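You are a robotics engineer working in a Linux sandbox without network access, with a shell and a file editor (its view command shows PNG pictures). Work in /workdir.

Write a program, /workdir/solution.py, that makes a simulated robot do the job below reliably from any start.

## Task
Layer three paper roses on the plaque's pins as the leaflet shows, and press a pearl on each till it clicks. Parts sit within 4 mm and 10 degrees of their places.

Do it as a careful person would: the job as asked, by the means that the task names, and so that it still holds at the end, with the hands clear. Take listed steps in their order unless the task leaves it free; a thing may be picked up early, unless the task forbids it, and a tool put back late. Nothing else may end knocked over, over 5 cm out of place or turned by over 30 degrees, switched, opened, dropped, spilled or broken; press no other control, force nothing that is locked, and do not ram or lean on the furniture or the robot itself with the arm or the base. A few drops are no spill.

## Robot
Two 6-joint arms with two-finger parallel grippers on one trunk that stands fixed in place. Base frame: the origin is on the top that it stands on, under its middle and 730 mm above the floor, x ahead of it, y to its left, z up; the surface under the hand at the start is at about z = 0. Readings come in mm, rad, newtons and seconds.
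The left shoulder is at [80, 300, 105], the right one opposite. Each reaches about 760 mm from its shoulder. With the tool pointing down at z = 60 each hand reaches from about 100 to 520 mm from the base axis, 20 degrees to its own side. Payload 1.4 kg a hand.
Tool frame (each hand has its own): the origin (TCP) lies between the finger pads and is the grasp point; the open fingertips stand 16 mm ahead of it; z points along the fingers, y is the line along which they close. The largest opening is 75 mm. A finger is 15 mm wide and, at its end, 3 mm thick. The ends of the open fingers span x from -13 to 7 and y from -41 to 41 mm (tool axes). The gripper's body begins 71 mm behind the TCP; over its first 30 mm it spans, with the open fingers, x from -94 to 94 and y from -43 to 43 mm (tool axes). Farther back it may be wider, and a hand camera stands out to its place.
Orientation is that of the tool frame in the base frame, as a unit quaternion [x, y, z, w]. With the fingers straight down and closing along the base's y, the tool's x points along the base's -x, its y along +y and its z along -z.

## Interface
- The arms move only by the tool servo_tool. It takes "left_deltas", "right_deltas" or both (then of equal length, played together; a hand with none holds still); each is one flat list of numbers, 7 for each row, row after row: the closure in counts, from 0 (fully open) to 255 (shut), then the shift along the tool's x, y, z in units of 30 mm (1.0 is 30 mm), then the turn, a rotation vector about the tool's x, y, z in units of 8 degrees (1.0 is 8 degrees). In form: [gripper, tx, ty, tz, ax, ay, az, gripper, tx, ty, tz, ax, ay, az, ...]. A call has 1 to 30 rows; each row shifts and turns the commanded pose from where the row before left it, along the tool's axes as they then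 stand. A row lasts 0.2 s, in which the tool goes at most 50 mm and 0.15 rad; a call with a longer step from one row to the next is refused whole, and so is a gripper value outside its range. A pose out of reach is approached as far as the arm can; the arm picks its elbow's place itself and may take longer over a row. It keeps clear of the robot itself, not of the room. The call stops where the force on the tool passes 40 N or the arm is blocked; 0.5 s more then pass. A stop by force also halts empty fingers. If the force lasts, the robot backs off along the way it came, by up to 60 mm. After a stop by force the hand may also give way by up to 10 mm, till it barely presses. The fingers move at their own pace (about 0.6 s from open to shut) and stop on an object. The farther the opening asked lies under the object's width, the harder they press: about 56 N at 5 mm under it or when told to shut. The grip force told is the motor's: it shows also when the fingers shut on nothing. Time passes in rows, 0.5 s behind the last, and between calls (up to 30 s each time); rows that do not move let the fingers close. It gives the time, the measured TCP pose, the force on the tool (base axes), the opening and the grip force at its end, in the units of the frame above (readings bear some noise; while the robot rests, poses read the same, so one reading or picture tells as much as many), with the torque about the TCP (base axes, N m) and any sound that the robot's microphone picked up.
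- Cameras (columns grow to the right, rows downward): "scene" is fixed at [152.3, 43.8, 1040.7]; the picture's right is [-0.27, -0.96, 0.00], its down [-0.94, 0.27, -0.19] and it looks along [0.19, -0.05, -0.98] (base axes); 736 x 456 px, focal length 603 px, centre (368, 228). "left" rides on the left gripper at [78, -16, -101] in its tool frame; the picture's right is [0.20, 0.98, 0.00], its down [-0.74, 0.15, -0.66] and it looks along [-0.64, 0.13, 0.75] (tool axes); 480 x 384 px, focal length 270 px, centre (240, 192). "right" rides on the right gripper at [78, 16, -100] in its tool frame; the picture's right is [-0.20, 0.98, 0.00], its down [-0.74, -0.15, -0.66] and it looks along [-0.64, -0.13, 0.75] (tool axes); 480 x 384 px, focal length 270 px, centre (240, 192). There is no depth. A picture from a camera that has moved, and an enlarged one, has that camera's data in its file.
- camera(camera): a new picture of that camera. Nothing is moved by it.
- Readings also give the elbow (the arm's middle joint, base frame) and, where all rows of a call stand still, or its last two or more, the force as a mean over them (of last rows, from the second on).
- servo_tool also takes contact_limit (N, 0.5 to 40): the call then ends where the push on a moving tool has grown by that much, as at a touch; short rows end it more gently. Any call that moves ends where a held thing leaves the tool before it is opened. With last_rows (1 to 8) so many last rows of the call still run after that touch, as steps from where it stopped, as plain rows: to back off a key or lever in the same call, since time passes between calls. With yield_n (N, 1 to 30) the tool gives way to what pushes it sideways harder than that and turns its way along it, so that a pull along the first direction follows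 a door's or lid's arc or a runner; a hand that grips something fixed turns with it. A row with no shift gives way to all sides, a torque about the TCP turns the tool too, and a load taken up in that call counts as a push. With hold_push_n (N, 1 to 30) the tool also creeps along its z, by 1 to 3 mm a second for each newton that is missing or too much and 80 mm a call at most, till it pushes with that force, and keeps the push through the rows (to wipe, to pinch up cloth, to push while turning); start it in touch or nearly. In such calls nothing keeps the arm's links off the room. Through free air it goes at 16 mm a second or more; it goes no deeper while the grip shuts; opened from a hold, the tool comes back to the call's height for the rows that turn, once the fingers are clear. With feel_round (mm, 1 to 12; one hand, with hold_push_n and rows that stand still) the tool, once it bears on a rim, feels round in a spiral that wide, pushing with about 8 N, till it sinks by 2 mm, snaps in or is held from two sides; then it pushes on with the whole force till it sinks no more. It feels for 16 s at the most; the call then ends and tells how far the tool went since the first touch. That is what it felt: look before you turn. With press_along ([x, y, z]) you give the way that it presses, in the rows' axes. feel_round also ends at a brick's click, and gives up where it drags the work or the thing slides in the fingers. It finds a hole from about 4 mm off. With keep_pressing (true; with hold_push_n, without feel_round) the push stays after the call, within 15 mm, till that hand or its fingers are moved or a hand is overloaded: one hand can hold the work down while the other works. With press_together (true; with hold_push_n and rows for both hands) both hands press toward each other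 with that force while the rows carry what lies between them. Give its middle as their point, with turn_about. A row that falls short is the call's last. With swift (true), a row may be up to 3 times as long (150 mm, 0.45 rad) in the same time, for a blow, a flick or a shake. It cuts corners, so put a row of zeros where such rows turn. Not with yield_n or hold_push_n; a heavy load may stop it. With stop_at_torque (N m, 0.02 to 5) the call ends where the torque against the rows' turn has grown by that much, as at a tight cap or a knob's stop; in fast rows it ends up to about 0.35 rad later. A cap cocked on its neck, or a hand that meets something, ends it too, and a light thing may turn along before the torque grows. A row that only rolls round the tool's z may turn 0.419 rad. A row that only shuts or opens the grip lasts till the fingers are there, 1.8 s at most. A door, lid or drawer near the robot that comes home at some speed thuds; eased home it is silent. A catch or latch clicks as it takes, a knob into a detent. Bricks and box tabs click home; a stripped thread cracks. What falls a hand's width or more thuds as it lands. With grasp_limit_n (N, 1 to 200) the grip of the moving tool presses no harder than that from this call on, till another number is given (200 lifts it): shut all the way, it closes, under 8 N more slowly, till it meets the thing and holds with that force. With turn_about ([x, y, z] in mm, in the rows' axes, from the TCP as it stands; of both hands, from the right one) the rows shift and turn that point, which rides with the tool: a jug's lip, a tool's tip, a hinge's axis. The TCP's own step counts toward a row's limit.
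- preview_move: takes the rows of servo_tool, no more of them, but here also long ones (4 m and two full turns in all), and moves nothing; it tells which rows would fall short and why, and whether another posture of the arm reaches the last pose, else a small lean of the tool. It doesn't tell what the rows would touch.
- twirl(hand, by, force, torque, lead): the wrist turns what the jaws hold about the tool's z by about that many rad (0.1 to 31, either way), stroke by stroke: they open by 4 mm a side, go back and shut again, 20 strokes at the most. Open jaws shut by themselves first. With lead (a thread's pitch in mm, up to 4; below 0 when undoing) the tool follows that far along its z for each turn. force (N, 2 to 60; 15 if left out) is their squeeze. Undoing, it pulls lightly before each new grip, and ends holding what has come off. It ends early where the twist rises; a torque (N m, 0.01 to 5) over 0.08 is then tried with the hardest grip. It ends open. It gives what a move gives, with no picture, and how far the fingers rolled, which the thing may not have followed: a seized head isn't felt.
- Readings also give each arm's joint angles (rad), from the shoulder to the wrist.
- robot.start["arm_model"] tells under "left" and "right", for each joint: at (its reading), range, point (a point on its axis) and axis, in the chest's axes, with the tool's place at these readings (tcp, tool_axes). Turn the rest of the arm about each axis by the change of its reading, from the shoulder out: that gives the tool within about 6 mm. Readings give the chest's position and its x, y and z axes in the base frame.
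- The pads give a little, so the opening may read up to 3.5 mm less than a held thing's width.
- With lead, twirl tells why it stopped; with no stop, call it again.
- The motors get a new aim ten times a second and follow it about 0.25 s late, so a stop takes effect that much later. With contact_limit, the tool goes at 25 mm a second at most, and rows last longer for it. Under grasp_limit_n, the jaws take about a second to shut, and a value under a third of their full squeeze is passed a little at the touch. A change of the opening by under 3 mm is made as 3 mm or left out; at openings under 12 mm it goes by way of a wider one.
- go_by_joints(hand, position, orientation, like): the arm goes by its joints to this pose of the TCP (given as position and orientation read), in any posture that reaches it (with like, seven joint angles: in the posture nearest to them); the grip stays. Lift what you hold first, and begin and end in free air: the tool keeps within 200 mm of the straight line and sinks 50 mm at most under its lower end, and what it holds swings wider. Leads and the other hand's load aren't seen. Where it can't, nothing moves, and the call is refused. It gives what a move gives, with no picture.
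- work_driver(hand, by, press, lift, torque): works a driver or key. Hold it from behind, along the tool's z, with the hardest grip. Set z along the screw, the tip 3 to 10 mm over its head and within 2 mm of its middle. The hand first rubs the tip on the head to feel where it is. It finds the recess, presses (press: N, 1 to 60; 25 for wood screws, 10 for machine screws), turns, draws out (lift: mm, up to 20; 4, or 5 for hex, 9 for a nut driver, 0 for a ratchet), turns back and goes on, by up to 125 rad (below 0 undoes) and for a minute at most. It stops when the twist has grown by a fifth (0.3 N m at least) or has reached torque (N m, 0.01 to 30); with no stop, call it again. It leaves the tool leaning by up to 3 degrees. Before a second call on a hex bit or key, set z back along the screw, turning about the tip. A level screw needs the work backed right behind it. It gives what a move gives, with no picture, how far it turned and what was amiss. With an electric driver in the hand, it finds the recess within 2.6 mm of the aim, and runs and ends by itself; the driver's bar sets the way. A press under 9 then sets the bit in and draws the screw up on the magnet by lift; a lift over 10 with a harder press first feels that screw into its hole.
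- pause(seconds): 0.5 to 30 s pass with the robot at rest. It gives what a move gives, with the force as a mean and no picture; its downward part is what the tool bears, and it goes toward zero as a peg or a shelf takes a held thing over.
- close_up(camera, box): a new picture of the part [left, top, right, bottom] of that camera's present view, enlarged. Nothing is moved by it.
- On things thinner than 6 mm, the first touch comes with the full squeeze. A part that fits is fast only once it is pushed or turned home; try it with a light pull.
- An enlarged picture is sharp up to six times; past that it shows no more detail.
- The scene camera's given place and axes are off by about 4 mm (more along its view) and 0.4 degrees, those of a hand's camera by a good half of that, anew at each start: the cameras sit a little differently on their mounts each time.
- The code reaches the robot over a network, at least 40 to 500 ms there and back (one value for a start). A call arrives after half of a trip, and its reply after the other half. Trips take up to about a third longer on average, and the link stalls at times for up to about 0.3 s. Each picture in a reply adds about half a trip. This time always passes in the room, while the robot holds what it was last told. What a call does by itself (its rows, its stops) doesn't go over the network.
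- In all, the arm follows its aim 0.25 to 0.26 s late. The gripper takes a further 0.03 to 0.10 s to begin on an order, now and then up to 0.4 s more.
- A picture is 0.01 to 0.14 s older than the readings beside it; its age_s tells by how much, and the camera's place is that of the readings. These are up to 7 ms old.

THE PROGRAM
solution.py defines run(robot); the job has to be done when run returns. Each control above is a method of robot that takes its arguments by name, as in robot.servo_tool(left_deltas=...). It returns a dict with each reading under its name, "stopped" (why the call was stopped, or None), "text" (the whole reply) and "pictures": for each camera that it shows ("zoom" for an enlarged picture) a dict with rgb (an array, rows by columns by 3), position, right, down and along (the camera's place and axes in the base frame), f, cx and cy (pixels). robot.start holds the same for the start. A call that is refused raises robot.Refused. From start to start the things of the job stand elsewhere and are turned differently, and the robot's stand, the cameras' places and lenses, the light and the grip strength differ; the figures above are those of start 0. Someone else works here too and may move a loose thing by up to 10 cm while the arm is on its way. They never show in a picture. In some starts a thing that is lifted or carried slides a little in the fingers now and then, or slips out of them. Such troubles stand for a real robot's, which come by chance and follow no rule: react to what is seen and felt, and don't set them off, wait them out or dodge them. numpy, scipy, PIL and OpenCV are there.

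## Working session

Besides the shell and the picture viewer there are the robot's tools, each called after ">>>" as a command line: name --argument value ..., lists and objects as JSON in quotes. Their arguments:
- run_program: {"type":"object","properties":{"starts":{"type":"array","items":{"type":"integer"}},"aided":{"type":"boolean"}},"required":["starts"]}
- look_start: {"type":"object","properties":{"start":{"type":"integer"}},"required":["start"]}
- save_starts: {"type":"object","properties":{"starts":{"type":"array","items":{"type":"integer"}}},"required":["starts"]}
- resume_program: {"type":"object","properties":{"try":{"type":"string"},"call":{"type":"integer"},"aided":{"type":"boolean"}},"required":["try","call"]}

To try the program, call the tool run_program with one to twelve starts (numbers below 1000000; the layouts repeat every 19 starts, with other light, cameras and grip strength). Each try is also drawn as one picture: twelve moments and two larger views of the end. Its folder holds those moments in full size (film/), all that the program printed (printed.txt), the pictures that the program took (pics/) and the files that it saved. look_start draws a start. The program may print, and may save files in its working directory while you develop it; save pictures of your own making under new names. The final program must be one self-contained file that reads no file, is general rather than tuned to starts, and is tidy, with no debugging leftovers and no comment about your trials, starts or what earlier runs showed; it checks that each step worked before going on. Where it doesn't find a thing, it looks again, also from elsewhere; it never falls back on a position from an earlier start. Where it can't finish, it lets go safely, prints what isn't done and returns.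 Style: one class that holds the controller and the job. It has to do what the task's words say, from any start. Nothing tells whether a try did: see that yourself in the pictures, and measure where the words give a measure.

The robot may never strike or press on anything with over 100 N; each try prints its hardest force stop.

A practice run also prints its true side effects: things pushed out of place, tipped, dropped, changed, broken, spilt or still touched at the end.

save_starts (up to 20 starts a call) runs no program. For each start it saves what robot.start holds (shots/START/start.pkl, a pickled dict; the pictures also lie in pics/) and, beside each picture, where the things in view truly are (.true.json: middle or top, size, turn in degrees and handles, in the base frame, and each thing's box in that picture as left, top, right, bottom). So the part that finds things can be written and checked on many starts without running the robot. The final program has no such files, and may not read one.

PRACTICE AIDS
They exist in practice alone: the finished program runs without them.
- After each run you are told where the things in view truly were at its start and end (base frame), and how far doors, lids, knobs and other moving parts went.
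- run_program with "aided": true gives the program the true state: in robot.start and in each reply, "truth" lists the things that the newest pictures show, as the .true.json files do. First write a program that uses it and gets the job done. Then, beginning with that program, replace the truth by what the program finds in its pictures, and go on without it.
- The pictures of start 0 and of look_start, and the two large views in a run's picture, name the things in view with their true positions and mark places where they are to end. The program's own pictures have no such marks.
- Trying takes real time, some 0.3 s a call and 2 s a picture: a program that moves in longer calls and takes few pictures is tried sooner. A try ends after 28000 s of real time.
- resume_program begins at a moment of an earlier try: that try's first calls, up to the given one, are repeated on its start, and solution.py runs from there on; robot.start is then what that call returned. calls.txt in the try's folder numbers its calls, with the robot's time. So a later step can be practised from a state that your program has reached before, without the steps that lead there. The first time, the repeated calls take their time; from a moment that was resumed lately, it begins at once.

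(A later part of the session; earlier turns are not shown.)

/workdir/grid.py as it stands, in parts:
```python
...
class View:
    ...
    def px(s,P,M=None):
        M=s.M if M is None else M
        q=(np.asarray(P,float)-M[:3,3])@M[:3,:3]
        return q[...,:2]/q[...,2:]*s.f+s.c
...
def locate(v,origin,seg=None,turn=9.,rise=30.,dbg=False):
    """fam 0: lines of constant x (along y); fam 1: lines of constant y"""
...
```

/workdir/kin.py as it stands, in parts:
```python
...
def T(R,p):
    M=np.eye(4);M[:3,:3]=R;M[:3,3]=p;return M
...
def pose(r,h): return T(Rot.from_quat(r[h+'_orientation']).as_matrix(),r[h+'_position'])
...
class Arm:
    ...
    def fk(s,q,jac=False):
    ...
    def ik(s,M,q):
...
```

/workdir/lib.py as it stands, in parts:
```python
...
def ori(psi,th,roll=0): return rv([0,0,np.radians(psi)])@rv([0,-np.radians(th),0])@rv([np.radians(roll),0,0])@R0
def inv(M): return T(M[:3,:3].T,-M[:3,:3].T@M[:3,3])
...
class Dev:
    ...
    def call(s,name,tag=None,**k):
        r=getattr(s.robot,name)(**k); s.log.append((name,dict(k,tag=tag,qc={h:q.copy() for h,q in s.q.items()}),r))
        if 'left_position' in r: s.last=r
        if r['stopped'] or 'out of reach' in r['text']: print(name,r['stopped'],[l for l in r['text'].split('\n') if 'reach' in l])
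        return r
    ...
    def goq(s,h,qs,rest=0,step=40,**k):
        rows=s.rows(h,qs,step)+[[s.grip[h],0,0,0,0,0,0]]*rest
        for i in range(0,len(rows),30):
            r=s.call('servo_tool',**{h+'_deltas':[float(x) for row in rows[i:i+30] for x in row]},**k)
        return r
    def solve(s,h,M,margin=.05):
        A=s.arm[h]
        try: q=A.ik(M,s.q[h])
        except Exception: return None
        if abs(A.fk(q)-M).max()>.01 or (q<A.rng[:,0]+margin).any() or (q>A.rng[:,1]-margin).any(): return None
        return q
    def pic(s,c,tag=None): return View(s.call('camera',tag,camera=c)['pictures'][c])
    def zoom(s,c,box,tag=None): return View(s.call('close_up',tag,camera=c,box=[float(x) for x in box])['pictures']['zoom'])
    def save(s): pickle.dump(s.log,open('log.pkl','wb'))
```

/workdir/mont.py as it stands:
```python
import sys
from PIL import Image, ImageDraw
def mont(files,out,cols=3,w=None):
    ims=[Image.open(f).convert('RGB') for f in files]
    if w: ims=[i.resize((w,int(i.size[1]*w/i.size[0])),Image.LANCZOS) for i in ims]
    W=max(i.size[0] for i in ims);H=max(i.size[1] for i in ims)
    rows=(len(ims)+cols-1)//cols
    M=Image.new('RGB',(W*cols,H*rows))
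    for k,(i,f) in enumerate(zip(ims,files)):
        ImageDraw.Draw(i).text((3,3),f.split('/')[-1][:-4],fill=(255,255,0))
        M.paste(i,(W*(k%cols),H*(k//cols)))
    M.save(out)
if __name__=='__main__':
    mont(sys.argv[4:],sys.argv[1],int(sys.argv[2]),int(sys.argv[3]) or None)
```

```bash
cd /workdir; cat runs/007*/out.txt
```

```text
pause
[ 3.  0.  1.  2. -4.  5.] [-1.9 -0.9 -0.4] [-0.85, 0.81, -0.05] [0.0, 0.08, 0.01]
[ 3.  0.  1.  2. -4.  5.] [-1.9 -0.9 -0.4] [-1.07, 0.59, -0.17] [0.01, -0.01, 0.03]
[ 3.  0.  1.  2. -4.  5.] [-1.8 -0.9 -0.4] [-1.18, 0.49, -0.25] [-0.01, 0.06, 0.01]
[ 3.  1.  1.  2. -4.  5.] [-1.8 -0.9 -0.4] [-0.99, 0.52, -0.01] [0.03, 0.04, 0.03]
[ 3.  1.  1.  2. -4.  5.] [-1.8 -0.9 -0.4] [-0.84, 0.59, 0.18] [-0.01, 0.02, 0.0]
[ 3.  1.  1.  2. -4.  5.] [-1.8 -0.9 -0.4] [-1.13, 0.63, -0.22] [-0.02, 0.01, 0.03]
[ 3.  1.  1.  2. -4.  5.] [-1.8 -1.  -0.4] [-0.89, 0.67, 0.07] [0.01, 0.01, 0.04]
[ 3.  1.  1.  2. -4.  5.] [-1.7 -1.  -0.4] [-0.94, 0.51, 0.23] [0.01, 0.04, 0.0]
zero
[ 3.  1.  1.  2. -4.  5.] [-1.7 -1.  -0.4] [-0.87, 0.54, -0.06] [0.01, 0.09, 0.01]
[ 3.  1.  1.  2. -4.  5.] [-1.7 -1.  -0.4] [-0.88, 0.58, -0.17] [0.02, 0.05, 0.0]
[ 3.  1.  1.  2. -4.  5.] [-1.7 -1.  -0.4] [-0.82, 0.3, -0.12] [-0.01, 0.0, 0.01]
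[ 3.  1.  1.  2. -4.  5.] [-1.6 -1.  -0.4] [-0.67, 0.39, 0.09] [-0.03, -0.01, 0.02]
[ 3.  1.  1.  2. -4.  5.] [-1.6 -1.  -0.4] [-0.79, 0.41, 0.29] [0.01, 0.03, 0.0]
[ 3.  1.  1.  2. -4.  5.] [-1.6 -1.  -0.4] [-0.74, 0.64, 0.0] [0.01, 0.04, 0.0]
[ 3.  1.  1.  2. -4.  5.] [-1.6 -1.  -0.4] [-0.65, 0.42, 0.1] [-0.01, 0.01, -0.01]
[ 3.  1.  1.  2. -4.  5.] [-1.6 -1.  -0.4] [-0.72, 0.42, -0.05] [0.02, 0.01, 0.01]
tiny
[ 3.  1.  1.  2. -4.  5.] [-1.5 -1.  -0.4] [-0.59, 0.18, -0.06] [0.02, -0.02, 0.01]
[ 3.  1.  1.  2. -4.  5.] [-1.5 -1.  -0.5] [-0.71, 0.38, 0.16] [0.01, 0.04, -0.01]
[ 3.  1. -0.  2. -4.  5.] [-1.5 -1.  -0.5] [-0.68, 0.28, -0.14] [0.01, 0.02, 0.03]
[ 3.  1. -0.  2. -4.  5.] [-1.5 -1.  -0.5] [-0.42, 0.25, 0.23] [0.01, -0.01, 0.0]
[ 3.  1. -0.  2. -4.  5.] [-1.5 -1.  -0.5] [-0.55, 0.09, 0.25] [-0.02, 0.02, -0.01]
[ 3.  1. -0.  2. -4.  5.] [-1.5 -1.  -0.5] [-0.56, 0.18, 0.02] [0.04, 0.03, 0.01]
[ 3.  1. -0.  2. -4.  5.] [-1.5 -1.  -0.5] [-0.69, 0.26, -0.13] [-0.01, -0.03, 0.05]
[ 3.  1. -0.  2. -4.  5.] [-1.4 -1.  -0.5] [-0.52, 0.52, 0.02] [0.04, 0.0, 0.02]
outback
[ 1.  1. -0.  2. -4.  5.] [-1.2 -0.5 -0.5] [-1.89, 0.86, -1.22] [-0.05, -0.02, 0.02]
[ 1.  1. -0.  2. -4.  5.] [-1.1 -0.8 -0.5] [-1.65, 0.72, -0.7] [-0.03, -0.03, 0.03]
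[ 1.  1. -0.  2. -4.  5.] [-1.  -0.6 -0.5] [0.31, -0.48, 0.15] [0.01, -0.01, 0.04]
[ 1.  1. -0.  2. -4.  5.] [-1.2 -0.9 -0.5] [-0.38, -0.14, 0.02] [-0.01, 0.0, 0.04]
[ 1.  1. -0.  2. -4.  5.] [-1.3 -0.8 -0.4] [-0.05, -0.31, 0.05] [-0.03, 0.02, 0.01]
[ 1.  1. -0.  2. -4.  5.] [-1.2 -0.8 -0.4] [-2.39, 1.23, -1.16] [-0.04, 0.01, 0.01]
[ 1.  1. -0.  2. -4.  5.] [-1.2 -1.  -0.4] [-0.12, -0.08, 0.07] [0.0, 0.0, 0.01]
[ 1.  1. -0.  2. -4.  5.] [-0.9 -0.7 -0.4] [0.05, -0.52, 0.2] [-0.02, 0.01, 0.06]
joint 4
10.0 [ 1. -0.  5.  0. -2.  3.] [-1.5  0.  -0.6]
12.0 [ 1. -0.  3.  0. -2.  3.] [-1.5  0.  -0.6]
14.0 [ 1. -0.  3.  0. -2.  3.] [-1.5  0.  -0.6]
16.0 [-1. -0.  3.  0. -2.  3.] [-1.2  0.1 -0.7]
18.0 [ 1. -0.  5.  6. -2.  5.] [-2.8  0.7 -0.4]
20.0 [ 1. -0.  3.  7. -2.  3.] [-3.   1.1 -0.3]
22.0 [ 1. -0.  3.  7. -2.  5.] [-3.1  0.9 -0.2]
24.0 [ 1. -0.  3.  7. -2.  5.] [-3.1  1.  -0.1]
26.0 [ 3. -0.  3.  9. -2.  5.] [-3.4  1.1  0.1]
28.0 [ 1. -0.  3. 13. -2.  3.] [-4.   2.   0.1]
joint 5
10.0 [ 1. -4.  7.  2.  0.  7.] [-2.1  0.6 -0.1]
12.0 [ 1. -4.  7.  2.  0.  7.] [-2.   0.7 -0.1]
14.0 [ 1. -4.  7.  2.  0.  5.] [-2.   1.   0.1]
16.0 [-1. -4.  7.  2.  0.  5.] [-1.7  1.5  0.1]
18.0 [ 3. -4.  7.  2.  7.  5.] [-1.8  1.4  0.1]
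20.0 [ 1. -4.  7.  2.  9.  5.] [-1.3  1.7  0.1]
22.0 [ 1. -4.  7.  2.  9.  5.] [-1.4  1.7  0.1]
24.0 [-1. -4.  7.  2.  9.  5.] [-1.   2.2  0.1]
26.0 [ 3. -4.  5.  2. 16.  5.] [-0.8  2.7  0.1]
28.0 [ 3. -4.  5.  2. 16.  5.] [-0.7  2.8  0.1]
joint 6
11.0 [ 3. -6.  8. -1. -2.  7.] [-2.4  0.1  0. ]
13.0 [ 3. -6.  8. -1. -2.  7.] [-2.3  0.1  0.1]
15.0 [ 3. -6.  8. -1. -2.  7.] [-2.2 -0.1  0. ]
17.0 [ 3. -6.  8. -1. -2.  7.] [-2.2 -0.1  0.1]
19.0 [ 1. -6.  8. -3.  0.  8.] [-2.   0.1  0.1]
21.0 [ 1. -6.  7. -3.  0.  8.] [-1.9  0.   0.1]
23.0 [ 1. -6.  7. -3.  0.  8.] [-1.9  0.   0.1]
25.0 [ 3. -6.  7. -3.  0. 10.] [-1.9 -0.5  0.3]
27.0 [ 3. -6.  7. -3.  0. 14.] [-2.  -0.7  0.3]
29.0 [ 3. -6.  7. -3.  0. 14.] [-2.  -0.8  0.3]
joint 2
18.0 [ 3. -4.  7. -1. -2.  8.] [-2.  -0.4 -0.2]
22.0 [ 3. -0.  7. -1.  0.  8.] [-2.3 -0.5 -1.2]
26.0 [ 1.  5.  7.  0. -2.  8.] [-2.6  0.3 -3.1]
30.0 [ 1.  8.  7. -1. -2.  8.] [-2.5  0.1 -3.9]
34.0 [ 1. 10.  7.  0.  0.  8.] [-2.5  0.3 -4.7]
38.0 [ 1. 19.  7.  0. -2.  7.] [-2.6  1.  -7.2]
42.0 [ 1. 19.  7. -1. -2.  8.] [-2.4  0.7 -7.4]
46.0 [ 3. 21.  7. -1. -2.  8.] [-3.1  0.1 -8. ]
50.0 [ 1. 29.  7. -1. -2.  7.] [ -3.4   0.8 -10.6]
54.0 [ 1. 33.  7. -1. -2.  7.] [ -3.3   1.  -11.4]
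```

```bash
cd /workdir; cat > solution.py <<'EOF'
import sys; sys.path.insert(0,'/workdir')
from lib import *
def run(robot):
    d=Dev(robot); rng=np.random.default_rng(1); t0=time.time()
    h,sg='left',1; out=open('out.txt','w')
    M=T(ori(-30,0),[330,110,70]); q=d.solve(h,M); d.goq(h,[q]); A=d.arm[h]
    s=np.array([1,-1,1,-1,1,1.])
    mode=int(robot.start['pictures']['scene']['position'][1]<0)
    dead=np.array([.007,.026,.02,.015,.014,.016])
    def dith(): d.goq(h,[q+s*dead*a*(-1)**i for i,a in enumerate(np.linspace(2.5,.8,12))]+[q])
    dith()
    for size in (.03,.1,.2,.4,.8) :
        F=[];P=[]
        for k in range(7):
            row=np.zeros(7)
            if mode==0: row[1]=size/30
            else: row[6]=size/8
            r=d.call('servo_tool',left_deltas=list(row)+list(-row)+[0]*28)
            F.append(r[h+'_mean force']);P.append(r[h+'_position'])
        print(size,np.array(F)[:,0],np.array(P)[:,1],file=out)
    out.close(); d.save()
EOF
```

```text
(no output)
```

>>> run_program --starts '[0,5]'

```text
start 0: the program ran to its end; ended at 69 s after 37 calls; force stops 0; side effects: none; picture: runs/008_start0/film.png
truly, at the start (base frame, mm): green leaf layer middle [537.0, 308.0, 16.0], turned 82.0 degrees; green leaf layer middle [245.0, -120.0, 16.0], turned -76.0 degrees; green leaf layer middle [509.0, -179.0, 16.0], turned 47.0 degrees; large pink petal layer middle [297.0, -294.0, 16.0], turned -161.0 degrees; large yellow petal layer middle [202.0, 199.0, 8.0], turned -14.0 degrees; large teal petal layer middle [348.0, 222.0, 16.0], turned -129.0 degrees; medium pink petal layer middle [532.0, 214.0, 16.0], turned -20.0 degrees; medium yellow petal layer middle [213.0, 92.0, 12.0], turned -54.0 degrees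; medium teal petal layer middle [358.0, 305.0, 16.0], turned 12.0 degrees; small pink petal layer middle [497.0, -79.0, 16.0], turned -170.0 degrees; small yellow petal layer middle [443.0, 249.0, 16.0], turned 72.0 degrees; small teal petal layer middle [393.0, -162.0, 16.0], turned 145.0 degrees; pearl cap middle [449.0, 158.0, 16.0], turned -16.0 degrees; pearl cap middle [347.0, -123.0, 16.0], turned 122.0 degrees; pearl cap middle [423.0, 104.0, 16.0], turned 19.0 degrees; teal t-shirt middle [338.0, -450.0, 33.0], its own corners (two of the hem, then the upper outer ends) [[259.0, -397.0, 2.0], [434.0, -377.0, 5.0], [405.0, -445.0, 1.0], [316.0, -453.0, 1.0]], the middle of its top edge [402.0, -467.0, 2.0], 18% lying open
truly, at the end (base frame, mm): green leaf layer middle [537.0, 308.0, 16.0], turned 82.0 degrees; green leaf layer middle [245.0, -120.0, 16.0], turned -76.0 degrees; green leaf layer middle [509.0, -179.0, 16.0], turned 47.0 degrees; large pink petal layer middle [297.0, -294.0, 16.0], turned -161.0 degrees; large yellow petal layer middle [202.0, 199.0, 8.0], turned -14.0 degrees; large teal petal layer middle [348.0, 222.0, 16.0], turned -129.0 degrees; medium pink petal layer middle [532.0, 214.0, 16.0], turned -20.0 degrees; medium yellow petal layer middle [213.0, 92.0, 12.0], turned -54.0 degrees; medium teal petal layer middle [358.0, 305.0, 16.0], turned 12.0 degrees; small pink petal layer middle [497.0, -79.0, 16.0], turned -170.0 degrees; small yellow petal layer middle [443.0, 249.0, 16.0], turned 72.0 degrees; small teal petal layer middle [393.0, -162.0, 16.0], turned 145.0 degrees; pearl cap middle [449.0, 158.0, 16.0], turned -16.0 degrees; pearl cap middle [347.0, -123.0, 16.0], turned 122.0 degrees; pearl cap middle [423.0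, 104.0, 16.0], turned 19.0 degrees; wall plaque middle [330.0, 50.0, 31.0], turned -90.0 degrees

start 5: the program ran to its end; ended at 67 s after 37 calls; force stops 0; side effects: none; picture: runs/008_start5/film.png
truly, at the start (base frame, mm): green leaf layer middle [496.0, 268.0, 16.0], turned 167.0 degrees; green leaf layer middle [456.0, -245.0, 16.0], turned 175.0 degrees; green leaf layer middle [446.0, -164.0, 16.0], turned 177.0 degrees; large pink petal layer middle [450.0, -321.0, 16.0], turned 86.0 degrees; large yellow petal layer middle [256.0, 343.0, 16.0], turned -176.0 degrees; large teal petal layer middle [460.0, 195.0, 16.0], turned -176.0 degrees; medium pink petal layer middle [530.0, 96.0, 16.0], turned -81.0 degrees; medium yellow petal layer middle [303.0, -369.0, 16.0], turned -167.0 degrees; medium teal petal layer middle [211.0, 262.0, 11.0], turned 138.0 degrees; small pink petal layer middle [491.0, -35.0, 16.0], turned -139.0 degrees; small yellow petal layer middle [464.0, 57.0, 16.0], turned -75.0 degrees; small teal petal layer middle [524.0, -139.0, 16.0], turned -109.0 degrees; pearl cap middle [440.0, -49.0, 16.0], turned 149.0 degrees; pearl cap middle [389.0, -180.0, 16.0], turned 15.0 degrees; pearl cap middle [368.0, 190.0, 16.0], turned -133.0 degrees; wooden heart middle [499.0, -460.0, 9.0], turned -75.0 degrees
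truly, at the end (base frame, mm): green leaf layer middle [496.0, 268.0, 16.0], turned 167.0 degrees; green leaf layer middle [456.0, -245.0, 16.0], turned 175.0 degrees; green leaf layer middle [446.0, -164.0, 16.0], turned 177.0 degrees; large pink petal layer middle [450.0, -321.0, 16.0], turned 86.0 degrees; large teal petal layer middle [460.0, 195.0, 16.0], turned -176.0 degrees; medium pink petal layer middle [530.0, 96.0, 16.0], turned -81.0 degrees; medium yellow petal layer middle [303.0, -369.0, 16.0], turned -167.0 degrees; medium teal petal layer middle [211.0, 262.0, 11.0], turned 138.0 degrees; small pink petal layer middle [491.0, -35.0, 16.0], turned -139.0 degrees; small yellow petal layer middle [464.0, 57.0, 16.0], turned -75.0 degrees; small teal petal layer middle [524.0, -139.0, 16.0], turned -109.0 degrees; pearl cap middle [440.0, -49.0, 16.0], turned 149.0 degrees; pearl cap middle [389.0, -180.0, 16.0], turned 15.0 degrees; pearl cap middle [368.0, 190.0, 16.0], turned -133.0 degrees; wall plaque middle [330.0, 0.0, 31.0], turned -90.0 degrees; brown project board middle [380.0, 0.0, 5.0], turned -90.0 degrees
```

```bash
cd /workdir; cat runs/008*/out.txt
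```

```text
0.03 [1.52 1.23 1.07 1.17 1.25 0.92 1.09] [108.7 108.7 108.8 108.8 108.8 108.8 108.9]
0.1 [-0.28  0.98  0.73  1.36  0.65 -1.12  0.97] [109.3 109.3 109.5 109.5 109.6 109.4 109.5]
0.2 [ 0.35  0.28  0.99 -0.76 -0.57  0.77  0.27] [109.3 109.3 109.5 109.7 109.7 109.2 109.1]
0.4 [ 0.31 -0.02  1.23 -0.05 -0.92 -1.19  0.35] [109.2 109.2 109.5 109.3 109.8 109.5 109.3]
0.8 [ 0.78 -0.59  0.03 -0.04  0.99  0.07  1.01] [109.1 109.2 109.2 109.3 109.  109.1 109.4]
0.03 [-2.41 -2.27 -1.74 -2.14 -2.03 -1.28 -1.45] [110.4 110.3 110.1 110.3 110.  110.  110. ]
0.1 [-1.5  -0.97 -1.28 -1.18 -1.18 -1.27 -1.26] [109.9 109.9 109.9 109.9 110.  110.  110. ]
0.2 [-1.03 -1.11 -0.93 -1.29 -1.05 -1.36 -1.6 ] [110.  109.9 109.9 109.9 109.9 110.3 110.3]
0.4 [-1.25 -0.64 -0.68 -0.64 -0.47 -0.71  0.12] [109.9 109.9 109.9 109.9 109.9 109.9 109.8]
0.8 [ 0.59 -0.81 -0.52  0.26  0.67 -0.02  0.59] [109.8 110.3 109.9 109.9 109.8 109.9 109.8]
```

```bash
cd /workdir; cat >> lib.py <<'EOF'
def best_ik(d,h,M,margin=.05):
    A=d.arm[h]
    for seed in [d.q[h],A.at]+[A.at+np.array([a,-.3,0,b,c,e]) for a in (.6,) for b in (-.8,0) for c in (-.8,.8) for e in (-1,1)]:
        try: q=A.ik(M,seed)
        except Exception: continue
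        if abs(A.fk(q)-M).max()<.01 and (q>A.rng[:,0]+margin).all() and (q<A.rng[:,1]-margin).all(): return q
def look(d,h,org,tag=None):
    v=d.pic(h,tag); g=locate(v,org)
    if g: v.M=g['M']
    return v
def zoom_at(d,h,v,P,half=40,tag=None):
    u=v.px(P); u=np.clip(u,[half,half*.8],[480-half,384-half*.8])
    return d.zoom(h,[u[0]-half,u[1]-half*.8,u[0]+half,u[1]+half*.8],tag)
EOF
cat > solution.py <<'EOF'
import sys; sys.path.insert(0,'/workdir')
from lib import *
def run(robot):
    d=Dev(robot); org=np.array([0.,10.]); out=open('out.txt','w')
    def go(h,psi,th,p,roll=0):
        q=best_ik(d,h,T(ori(psi,th,roll),p))
        if q is None: print('unreachable',h,psi,th,p,file=out); return False
        d.goq(h,[q],rest=1); return True
    mode=int(robot.start['pictures']['scene']['position'][1]<-60)
    if mode:
        home=d.q['right'].copy()
        go('right',80,48,[380,-130,130])
        for psi,grip in ((0,0),(-90,0),(-90,255),(0,255),(60,0)):
            d.grip['left']=grip
            if go('left',psi,0,[360,70,110]):
                vl=look(d,'left',org,('own',psi,grip)); v=look(d,'right',org,('side',psi,grip))
                P=(vl.M@inv(vl.told)@pose(d.last,'left'))[:3,3]
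                zoom_at(d,'right',v,P,45,('sidez',psi,grip)); zoom_at(d,'left',vl,P,100,('ownz',psi,grip))
        d.grip['left']=0
        go('left',0,0,[400,300,110]); d.goq('right',[home])
        for psi,th,p in ((-30,25,[325,90,90]),(-90,25,[345,110,90]),(0,-30,[340,70,100])):
            if go('left',psi,th,p):
                v=look(d,'left',org,'pin'); zoom_at(d,'left',v,[343,72,42],40,'pinz')
    else:
        for h,P in (('right',[455,-190,16]),('right',[343,-278,16]),('left',[347,172,16]),('right',[377,-220,16]),('left',[501,123,16])):
            P=np.array(P,float); az=np.degrees(np.arctan2(P[1]-(300 if h=='left' else -300),P[0]-60))
            for dpsi,th in ((0,-36),(0,30),(75,20),(-75,20),(0,0)):
                R=ori(az+dpsi,th); p=P+[0,0,15]+R@[10,0,-25]; p[2]=max(p[2],70)
                if go(h,az+dpsi,th,p):
                    v=look(d,h,org,('part',tuple(P))); zoom_at(d,h,v,P,70 if P[0]==455 else 55 if P[0]==343 else 42,('partz',tuple(P)))
    out.close(); d.save()
EOF
```

```text
(no output)
```

>>> run_program --starts '[14,5]'

```text
start 14: the program ran to its end; ended at 69 s after 57 calls; force stops 0; side effects: none; picture: runs/009_start14/film.png
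truly, at the start (base frame, mm): green leaf layer middle [475.0, 285.0, 16.0], turned 126.0 degrees; green leaf layer middle [267.0, -322.0, 16.0], turned 94.0 degrees; green leaf layer middle [455.0, -190.0, 16.0], turned 164.0 degrees; large pink petal layer middle [343.0, -278.0, 16.0], turned 102.0 degrees; large yellow petal layer middle [184.0, 257.0, 7.0], turned 113.0 degrees; large teal petal layer middle [477.0, 174.0, 16.0], turned 2.0 degrees; medium pink petal layer middle [347.0, 172.0, 16.0], turned 71.0 degrees; medium yellow petal layer middle [269.0, -215.0, 16.0], turned -74.0 degrees; medium teal petal layer middle [256.0, 269.0, 16.0], turned -113.0 degrees; small pink petal layer middle [502.0, -4.0, 16.0], turned 31.0 degrees; small yellow petal layer middle [526.0, -99.0, 16.0], turned 123.0 degrees; small teal petal layer middle [377.0, -220.0, 16.0], turned -142.0 degrees; pearl cap middle [551.0, 180.0, 7.0], turned -16.0 degrees; pearl cap middle [501.0, 123.0, 16.0], turned 88.0 degrees; pearl cap middle [519.0, -197.0, 16.0], turned 135.0 degrees; wooden heart middle [499.0, -460.0, 9.0], turned -75.0 degrees
truly, at the end (base frame, mm): green leaf layer middle [267.0, -322.0, 16.0], turned 94.0 degrees; green leaf layer middle [455.0, -190.0, 16.0], turned 164.0 degrees; large pink petal layer middle [343.0, -278.0, 16.0], turned 102.0 degrees; large yellow petal layer middle [184.0, 257.0, 7.0], turned 113.0 degrees; large teal petal layer middle [477.0, 174.0, 16.0], turned 2.0 degrees; medium pink petal layer middle [347.0, 172.0, 16.0], turned 71.0 degrees; medium yellow petal layer middle [269.0, -215.0, 16.0], turned -74.0 degrees; medium teal petal layer middle [256.0, 269.0, 16.0], turned -113.0 degrees; small pink petal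 layer middle [502.0, -4.0, 16.0], turned 31.0 degrees; small yellow petal layer middle [526.0, -99.0, 16.0], turned 123.0 degrees; small teal petal layer middle [377.0, -220.0, 16.0], turned -142.0 degrees; pearl cap middle [551.0, 180.0, 7.0], turned -16.0 degrees; pearl cap middle [501.0, 123.0, 16.0], turned 88.0 degrees; pearl cap middle [519.0, -197.0, 16.0], turned 135.0 degrees; brown project board middle [380.0, 0.0, 5.0], turned -90.0 degrees; rose leaflet middle [665.0, 0.0, 133.0], turned -90.0 degrees

start 5: the program ran to its end; ended at 30 s after 34 calls; force stops 0; side effects: none; picture: runs/009_start5/film.png
truly, at the start (base frame, mm): green leaf layer middle [496.0, 268.0, 16.0], turned 167.0 degrees; green leaf layer middle [456.0, -245.0, 16.0], turned 175.0 degrees; green leaf layer middle [446.0, -164.0, 16.0], turned 177.0 degrees; large pink petal layer middle [450.0, -321.0, 16.0], turned 86.0 degrees; large yellow petal layer middle [256.0, 343.0, 16.0], turned -176.0 degrees; large teal petal layer middle [460.0, 195.0, 16.0], turned -176.0 degrees; medium pink petal layer middle [530.0, 96.0, 16.0], turned -81.0 degrees; medium yellow petal layer middle [303.0, -369.0, 16.0], turned -167.0 degrees; medium teal petal layer middle [211.0, 262.0, 11.0], turned 138.0 degrees; small pink petal layer middle [491.0, -35.0, 16.0], turned -139.0 degrees; small yellow petal layer middle [464.0, 57.0, 16.0], turned -75.0 degrees; small teal petal layer middle [524.0, -139.0, 16.0], turned -109.0 degrees; pearl cap middle [440.0, -49.0, 16.0], turned 149.0 degrees; pearl cap middle [389.0, -180.0, 16.0], turned 15.0 degrees; pearl cap middle [368.0, 190.0, 16.0], turned -133.0 degrees; wooden heart middle [499.0, -460.0,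 9.0], turned -75.0 degrees
truly, at the end (base frame, mm): green leaf layer middle [496.0, 268.0, 16.0], turned 167.0 degrees; green leaf layer middle [456.0, -245.0, 16.0], turned 175.0 degrees; green leaf layer middle [446.0, -164.0, 16.0], turned 177.0 degrees; large pink petal layer middle [450.0, -321.0, 16.0], turned 86.0 degrees; large yellow petal layer middle [256.0, 343.0, 16.0], turned -176.0 degrees; medium pink petal layer middle [530.0, 96.0, 16.0], turned -81.0 degrees; medium yellow petal layer middle [303.0, -369.0, 16.0], turned -167.0 degrees; medium teal petal layer middle [211.0, 262.0, 11.0], turned 138.0 degrees; small pink petal layer middle [491.0, -35.0, 16.0], turned -139.0 degrees; small yellow petal layer middle [464.0, 57.0, 16.0], turned -75.0 degrees; small teal petal layer middle [524.0, -139.0, 16.0], turned -109.0 degrees; pearl cap middle [440.0, -49.0, 16.0], turned 149.0 degrees; pearl cap middle [389.0, -180.0, 16.0], turned 15.0 degrees; wall plaque middle [330.0, 0.0, 31.0], turned -90.0 degrees; brown project board middle [380.0, 0.0, 5.0], turned -90.0 degrees; wooden heart middle [499.0, -460.0, 9.0], turned -75.0 degrees
```

```bash
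cd /workdir; cat runs/009*/out.txt; python3 mont.py tmp/a.png 4 0 $(ls runs/009_start5/pics/*.png | tail -n +4 | head -16)
```

```text
unreachable right 15.561510325328486 -36 [ 461.36 -188.23   70.  ]
unreachable right 4.445148829973256 -36 [ 349.58 -277.49   70.  ]
unreachable left -24.036538406064356 -36 [353.03 169.31  70.  ]
unreachable right 14.163756119823924 -36 [ 383.4  -218.38   70.  ]
unreachable left -21.868579185372536 -36 [507.13 120.54  70.  ]
unreachable left -21.868579185372536 0 [491.72 126.72  70.  ]
unreachable left 0 -30 [340, 70, 100]
```

View /workdir/tmp/a.png

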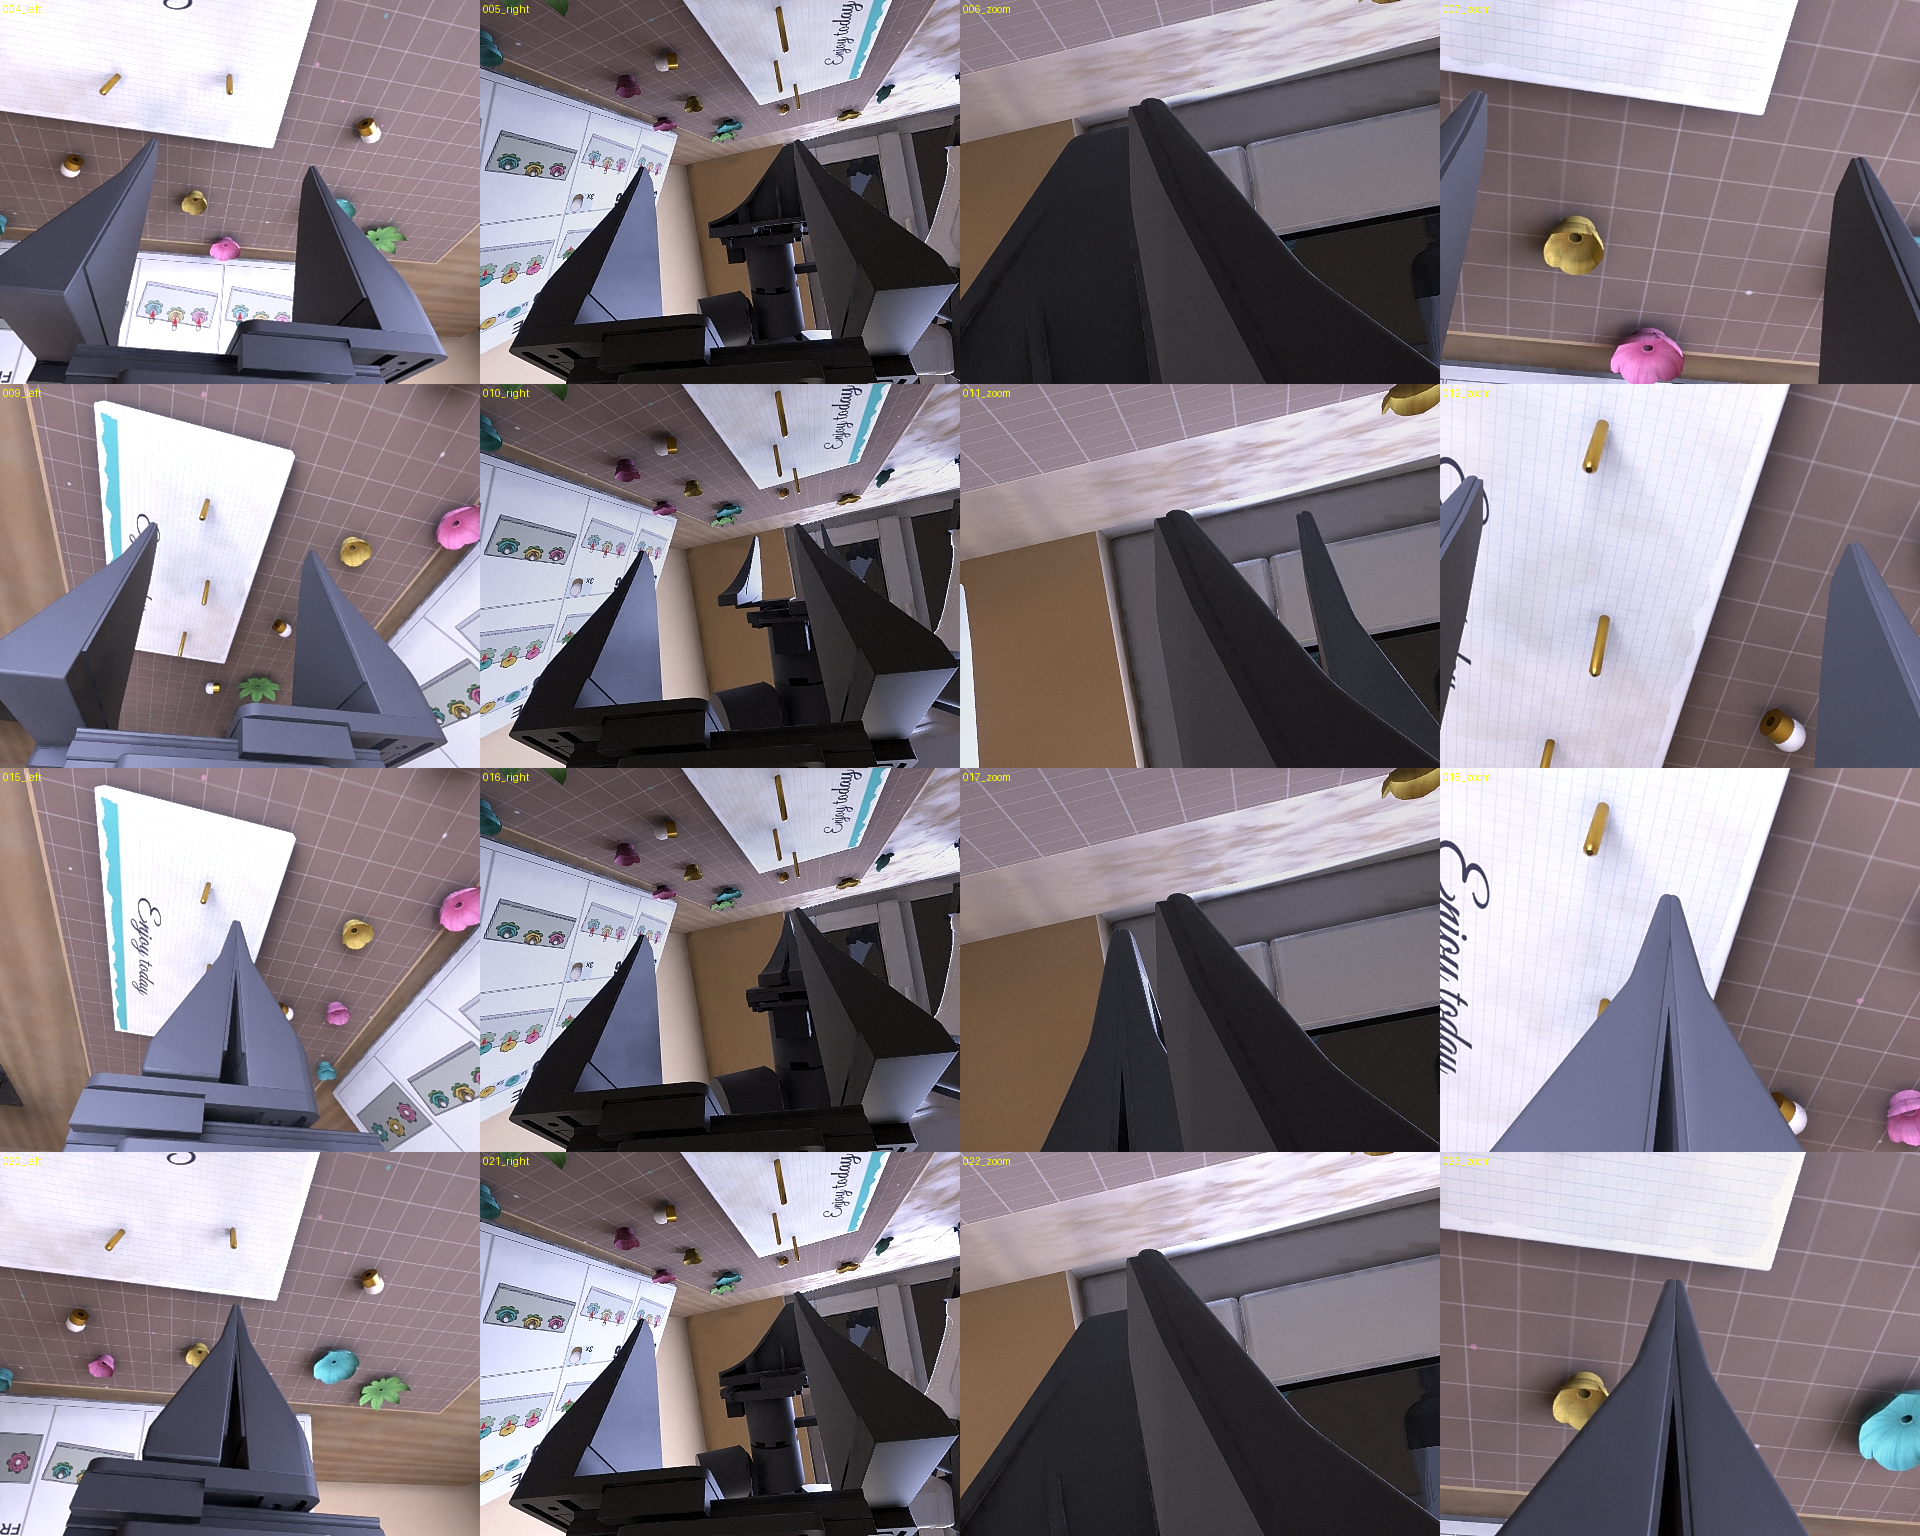

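```bash
cd /workdir; python3 mont.py tmp/a.png 5 384 $(ls runs/009_start14/pics/*zoom.png) $(ls runs/009_start5/pics/*zoom.png | tail -2)
```

```text
(no output)
```

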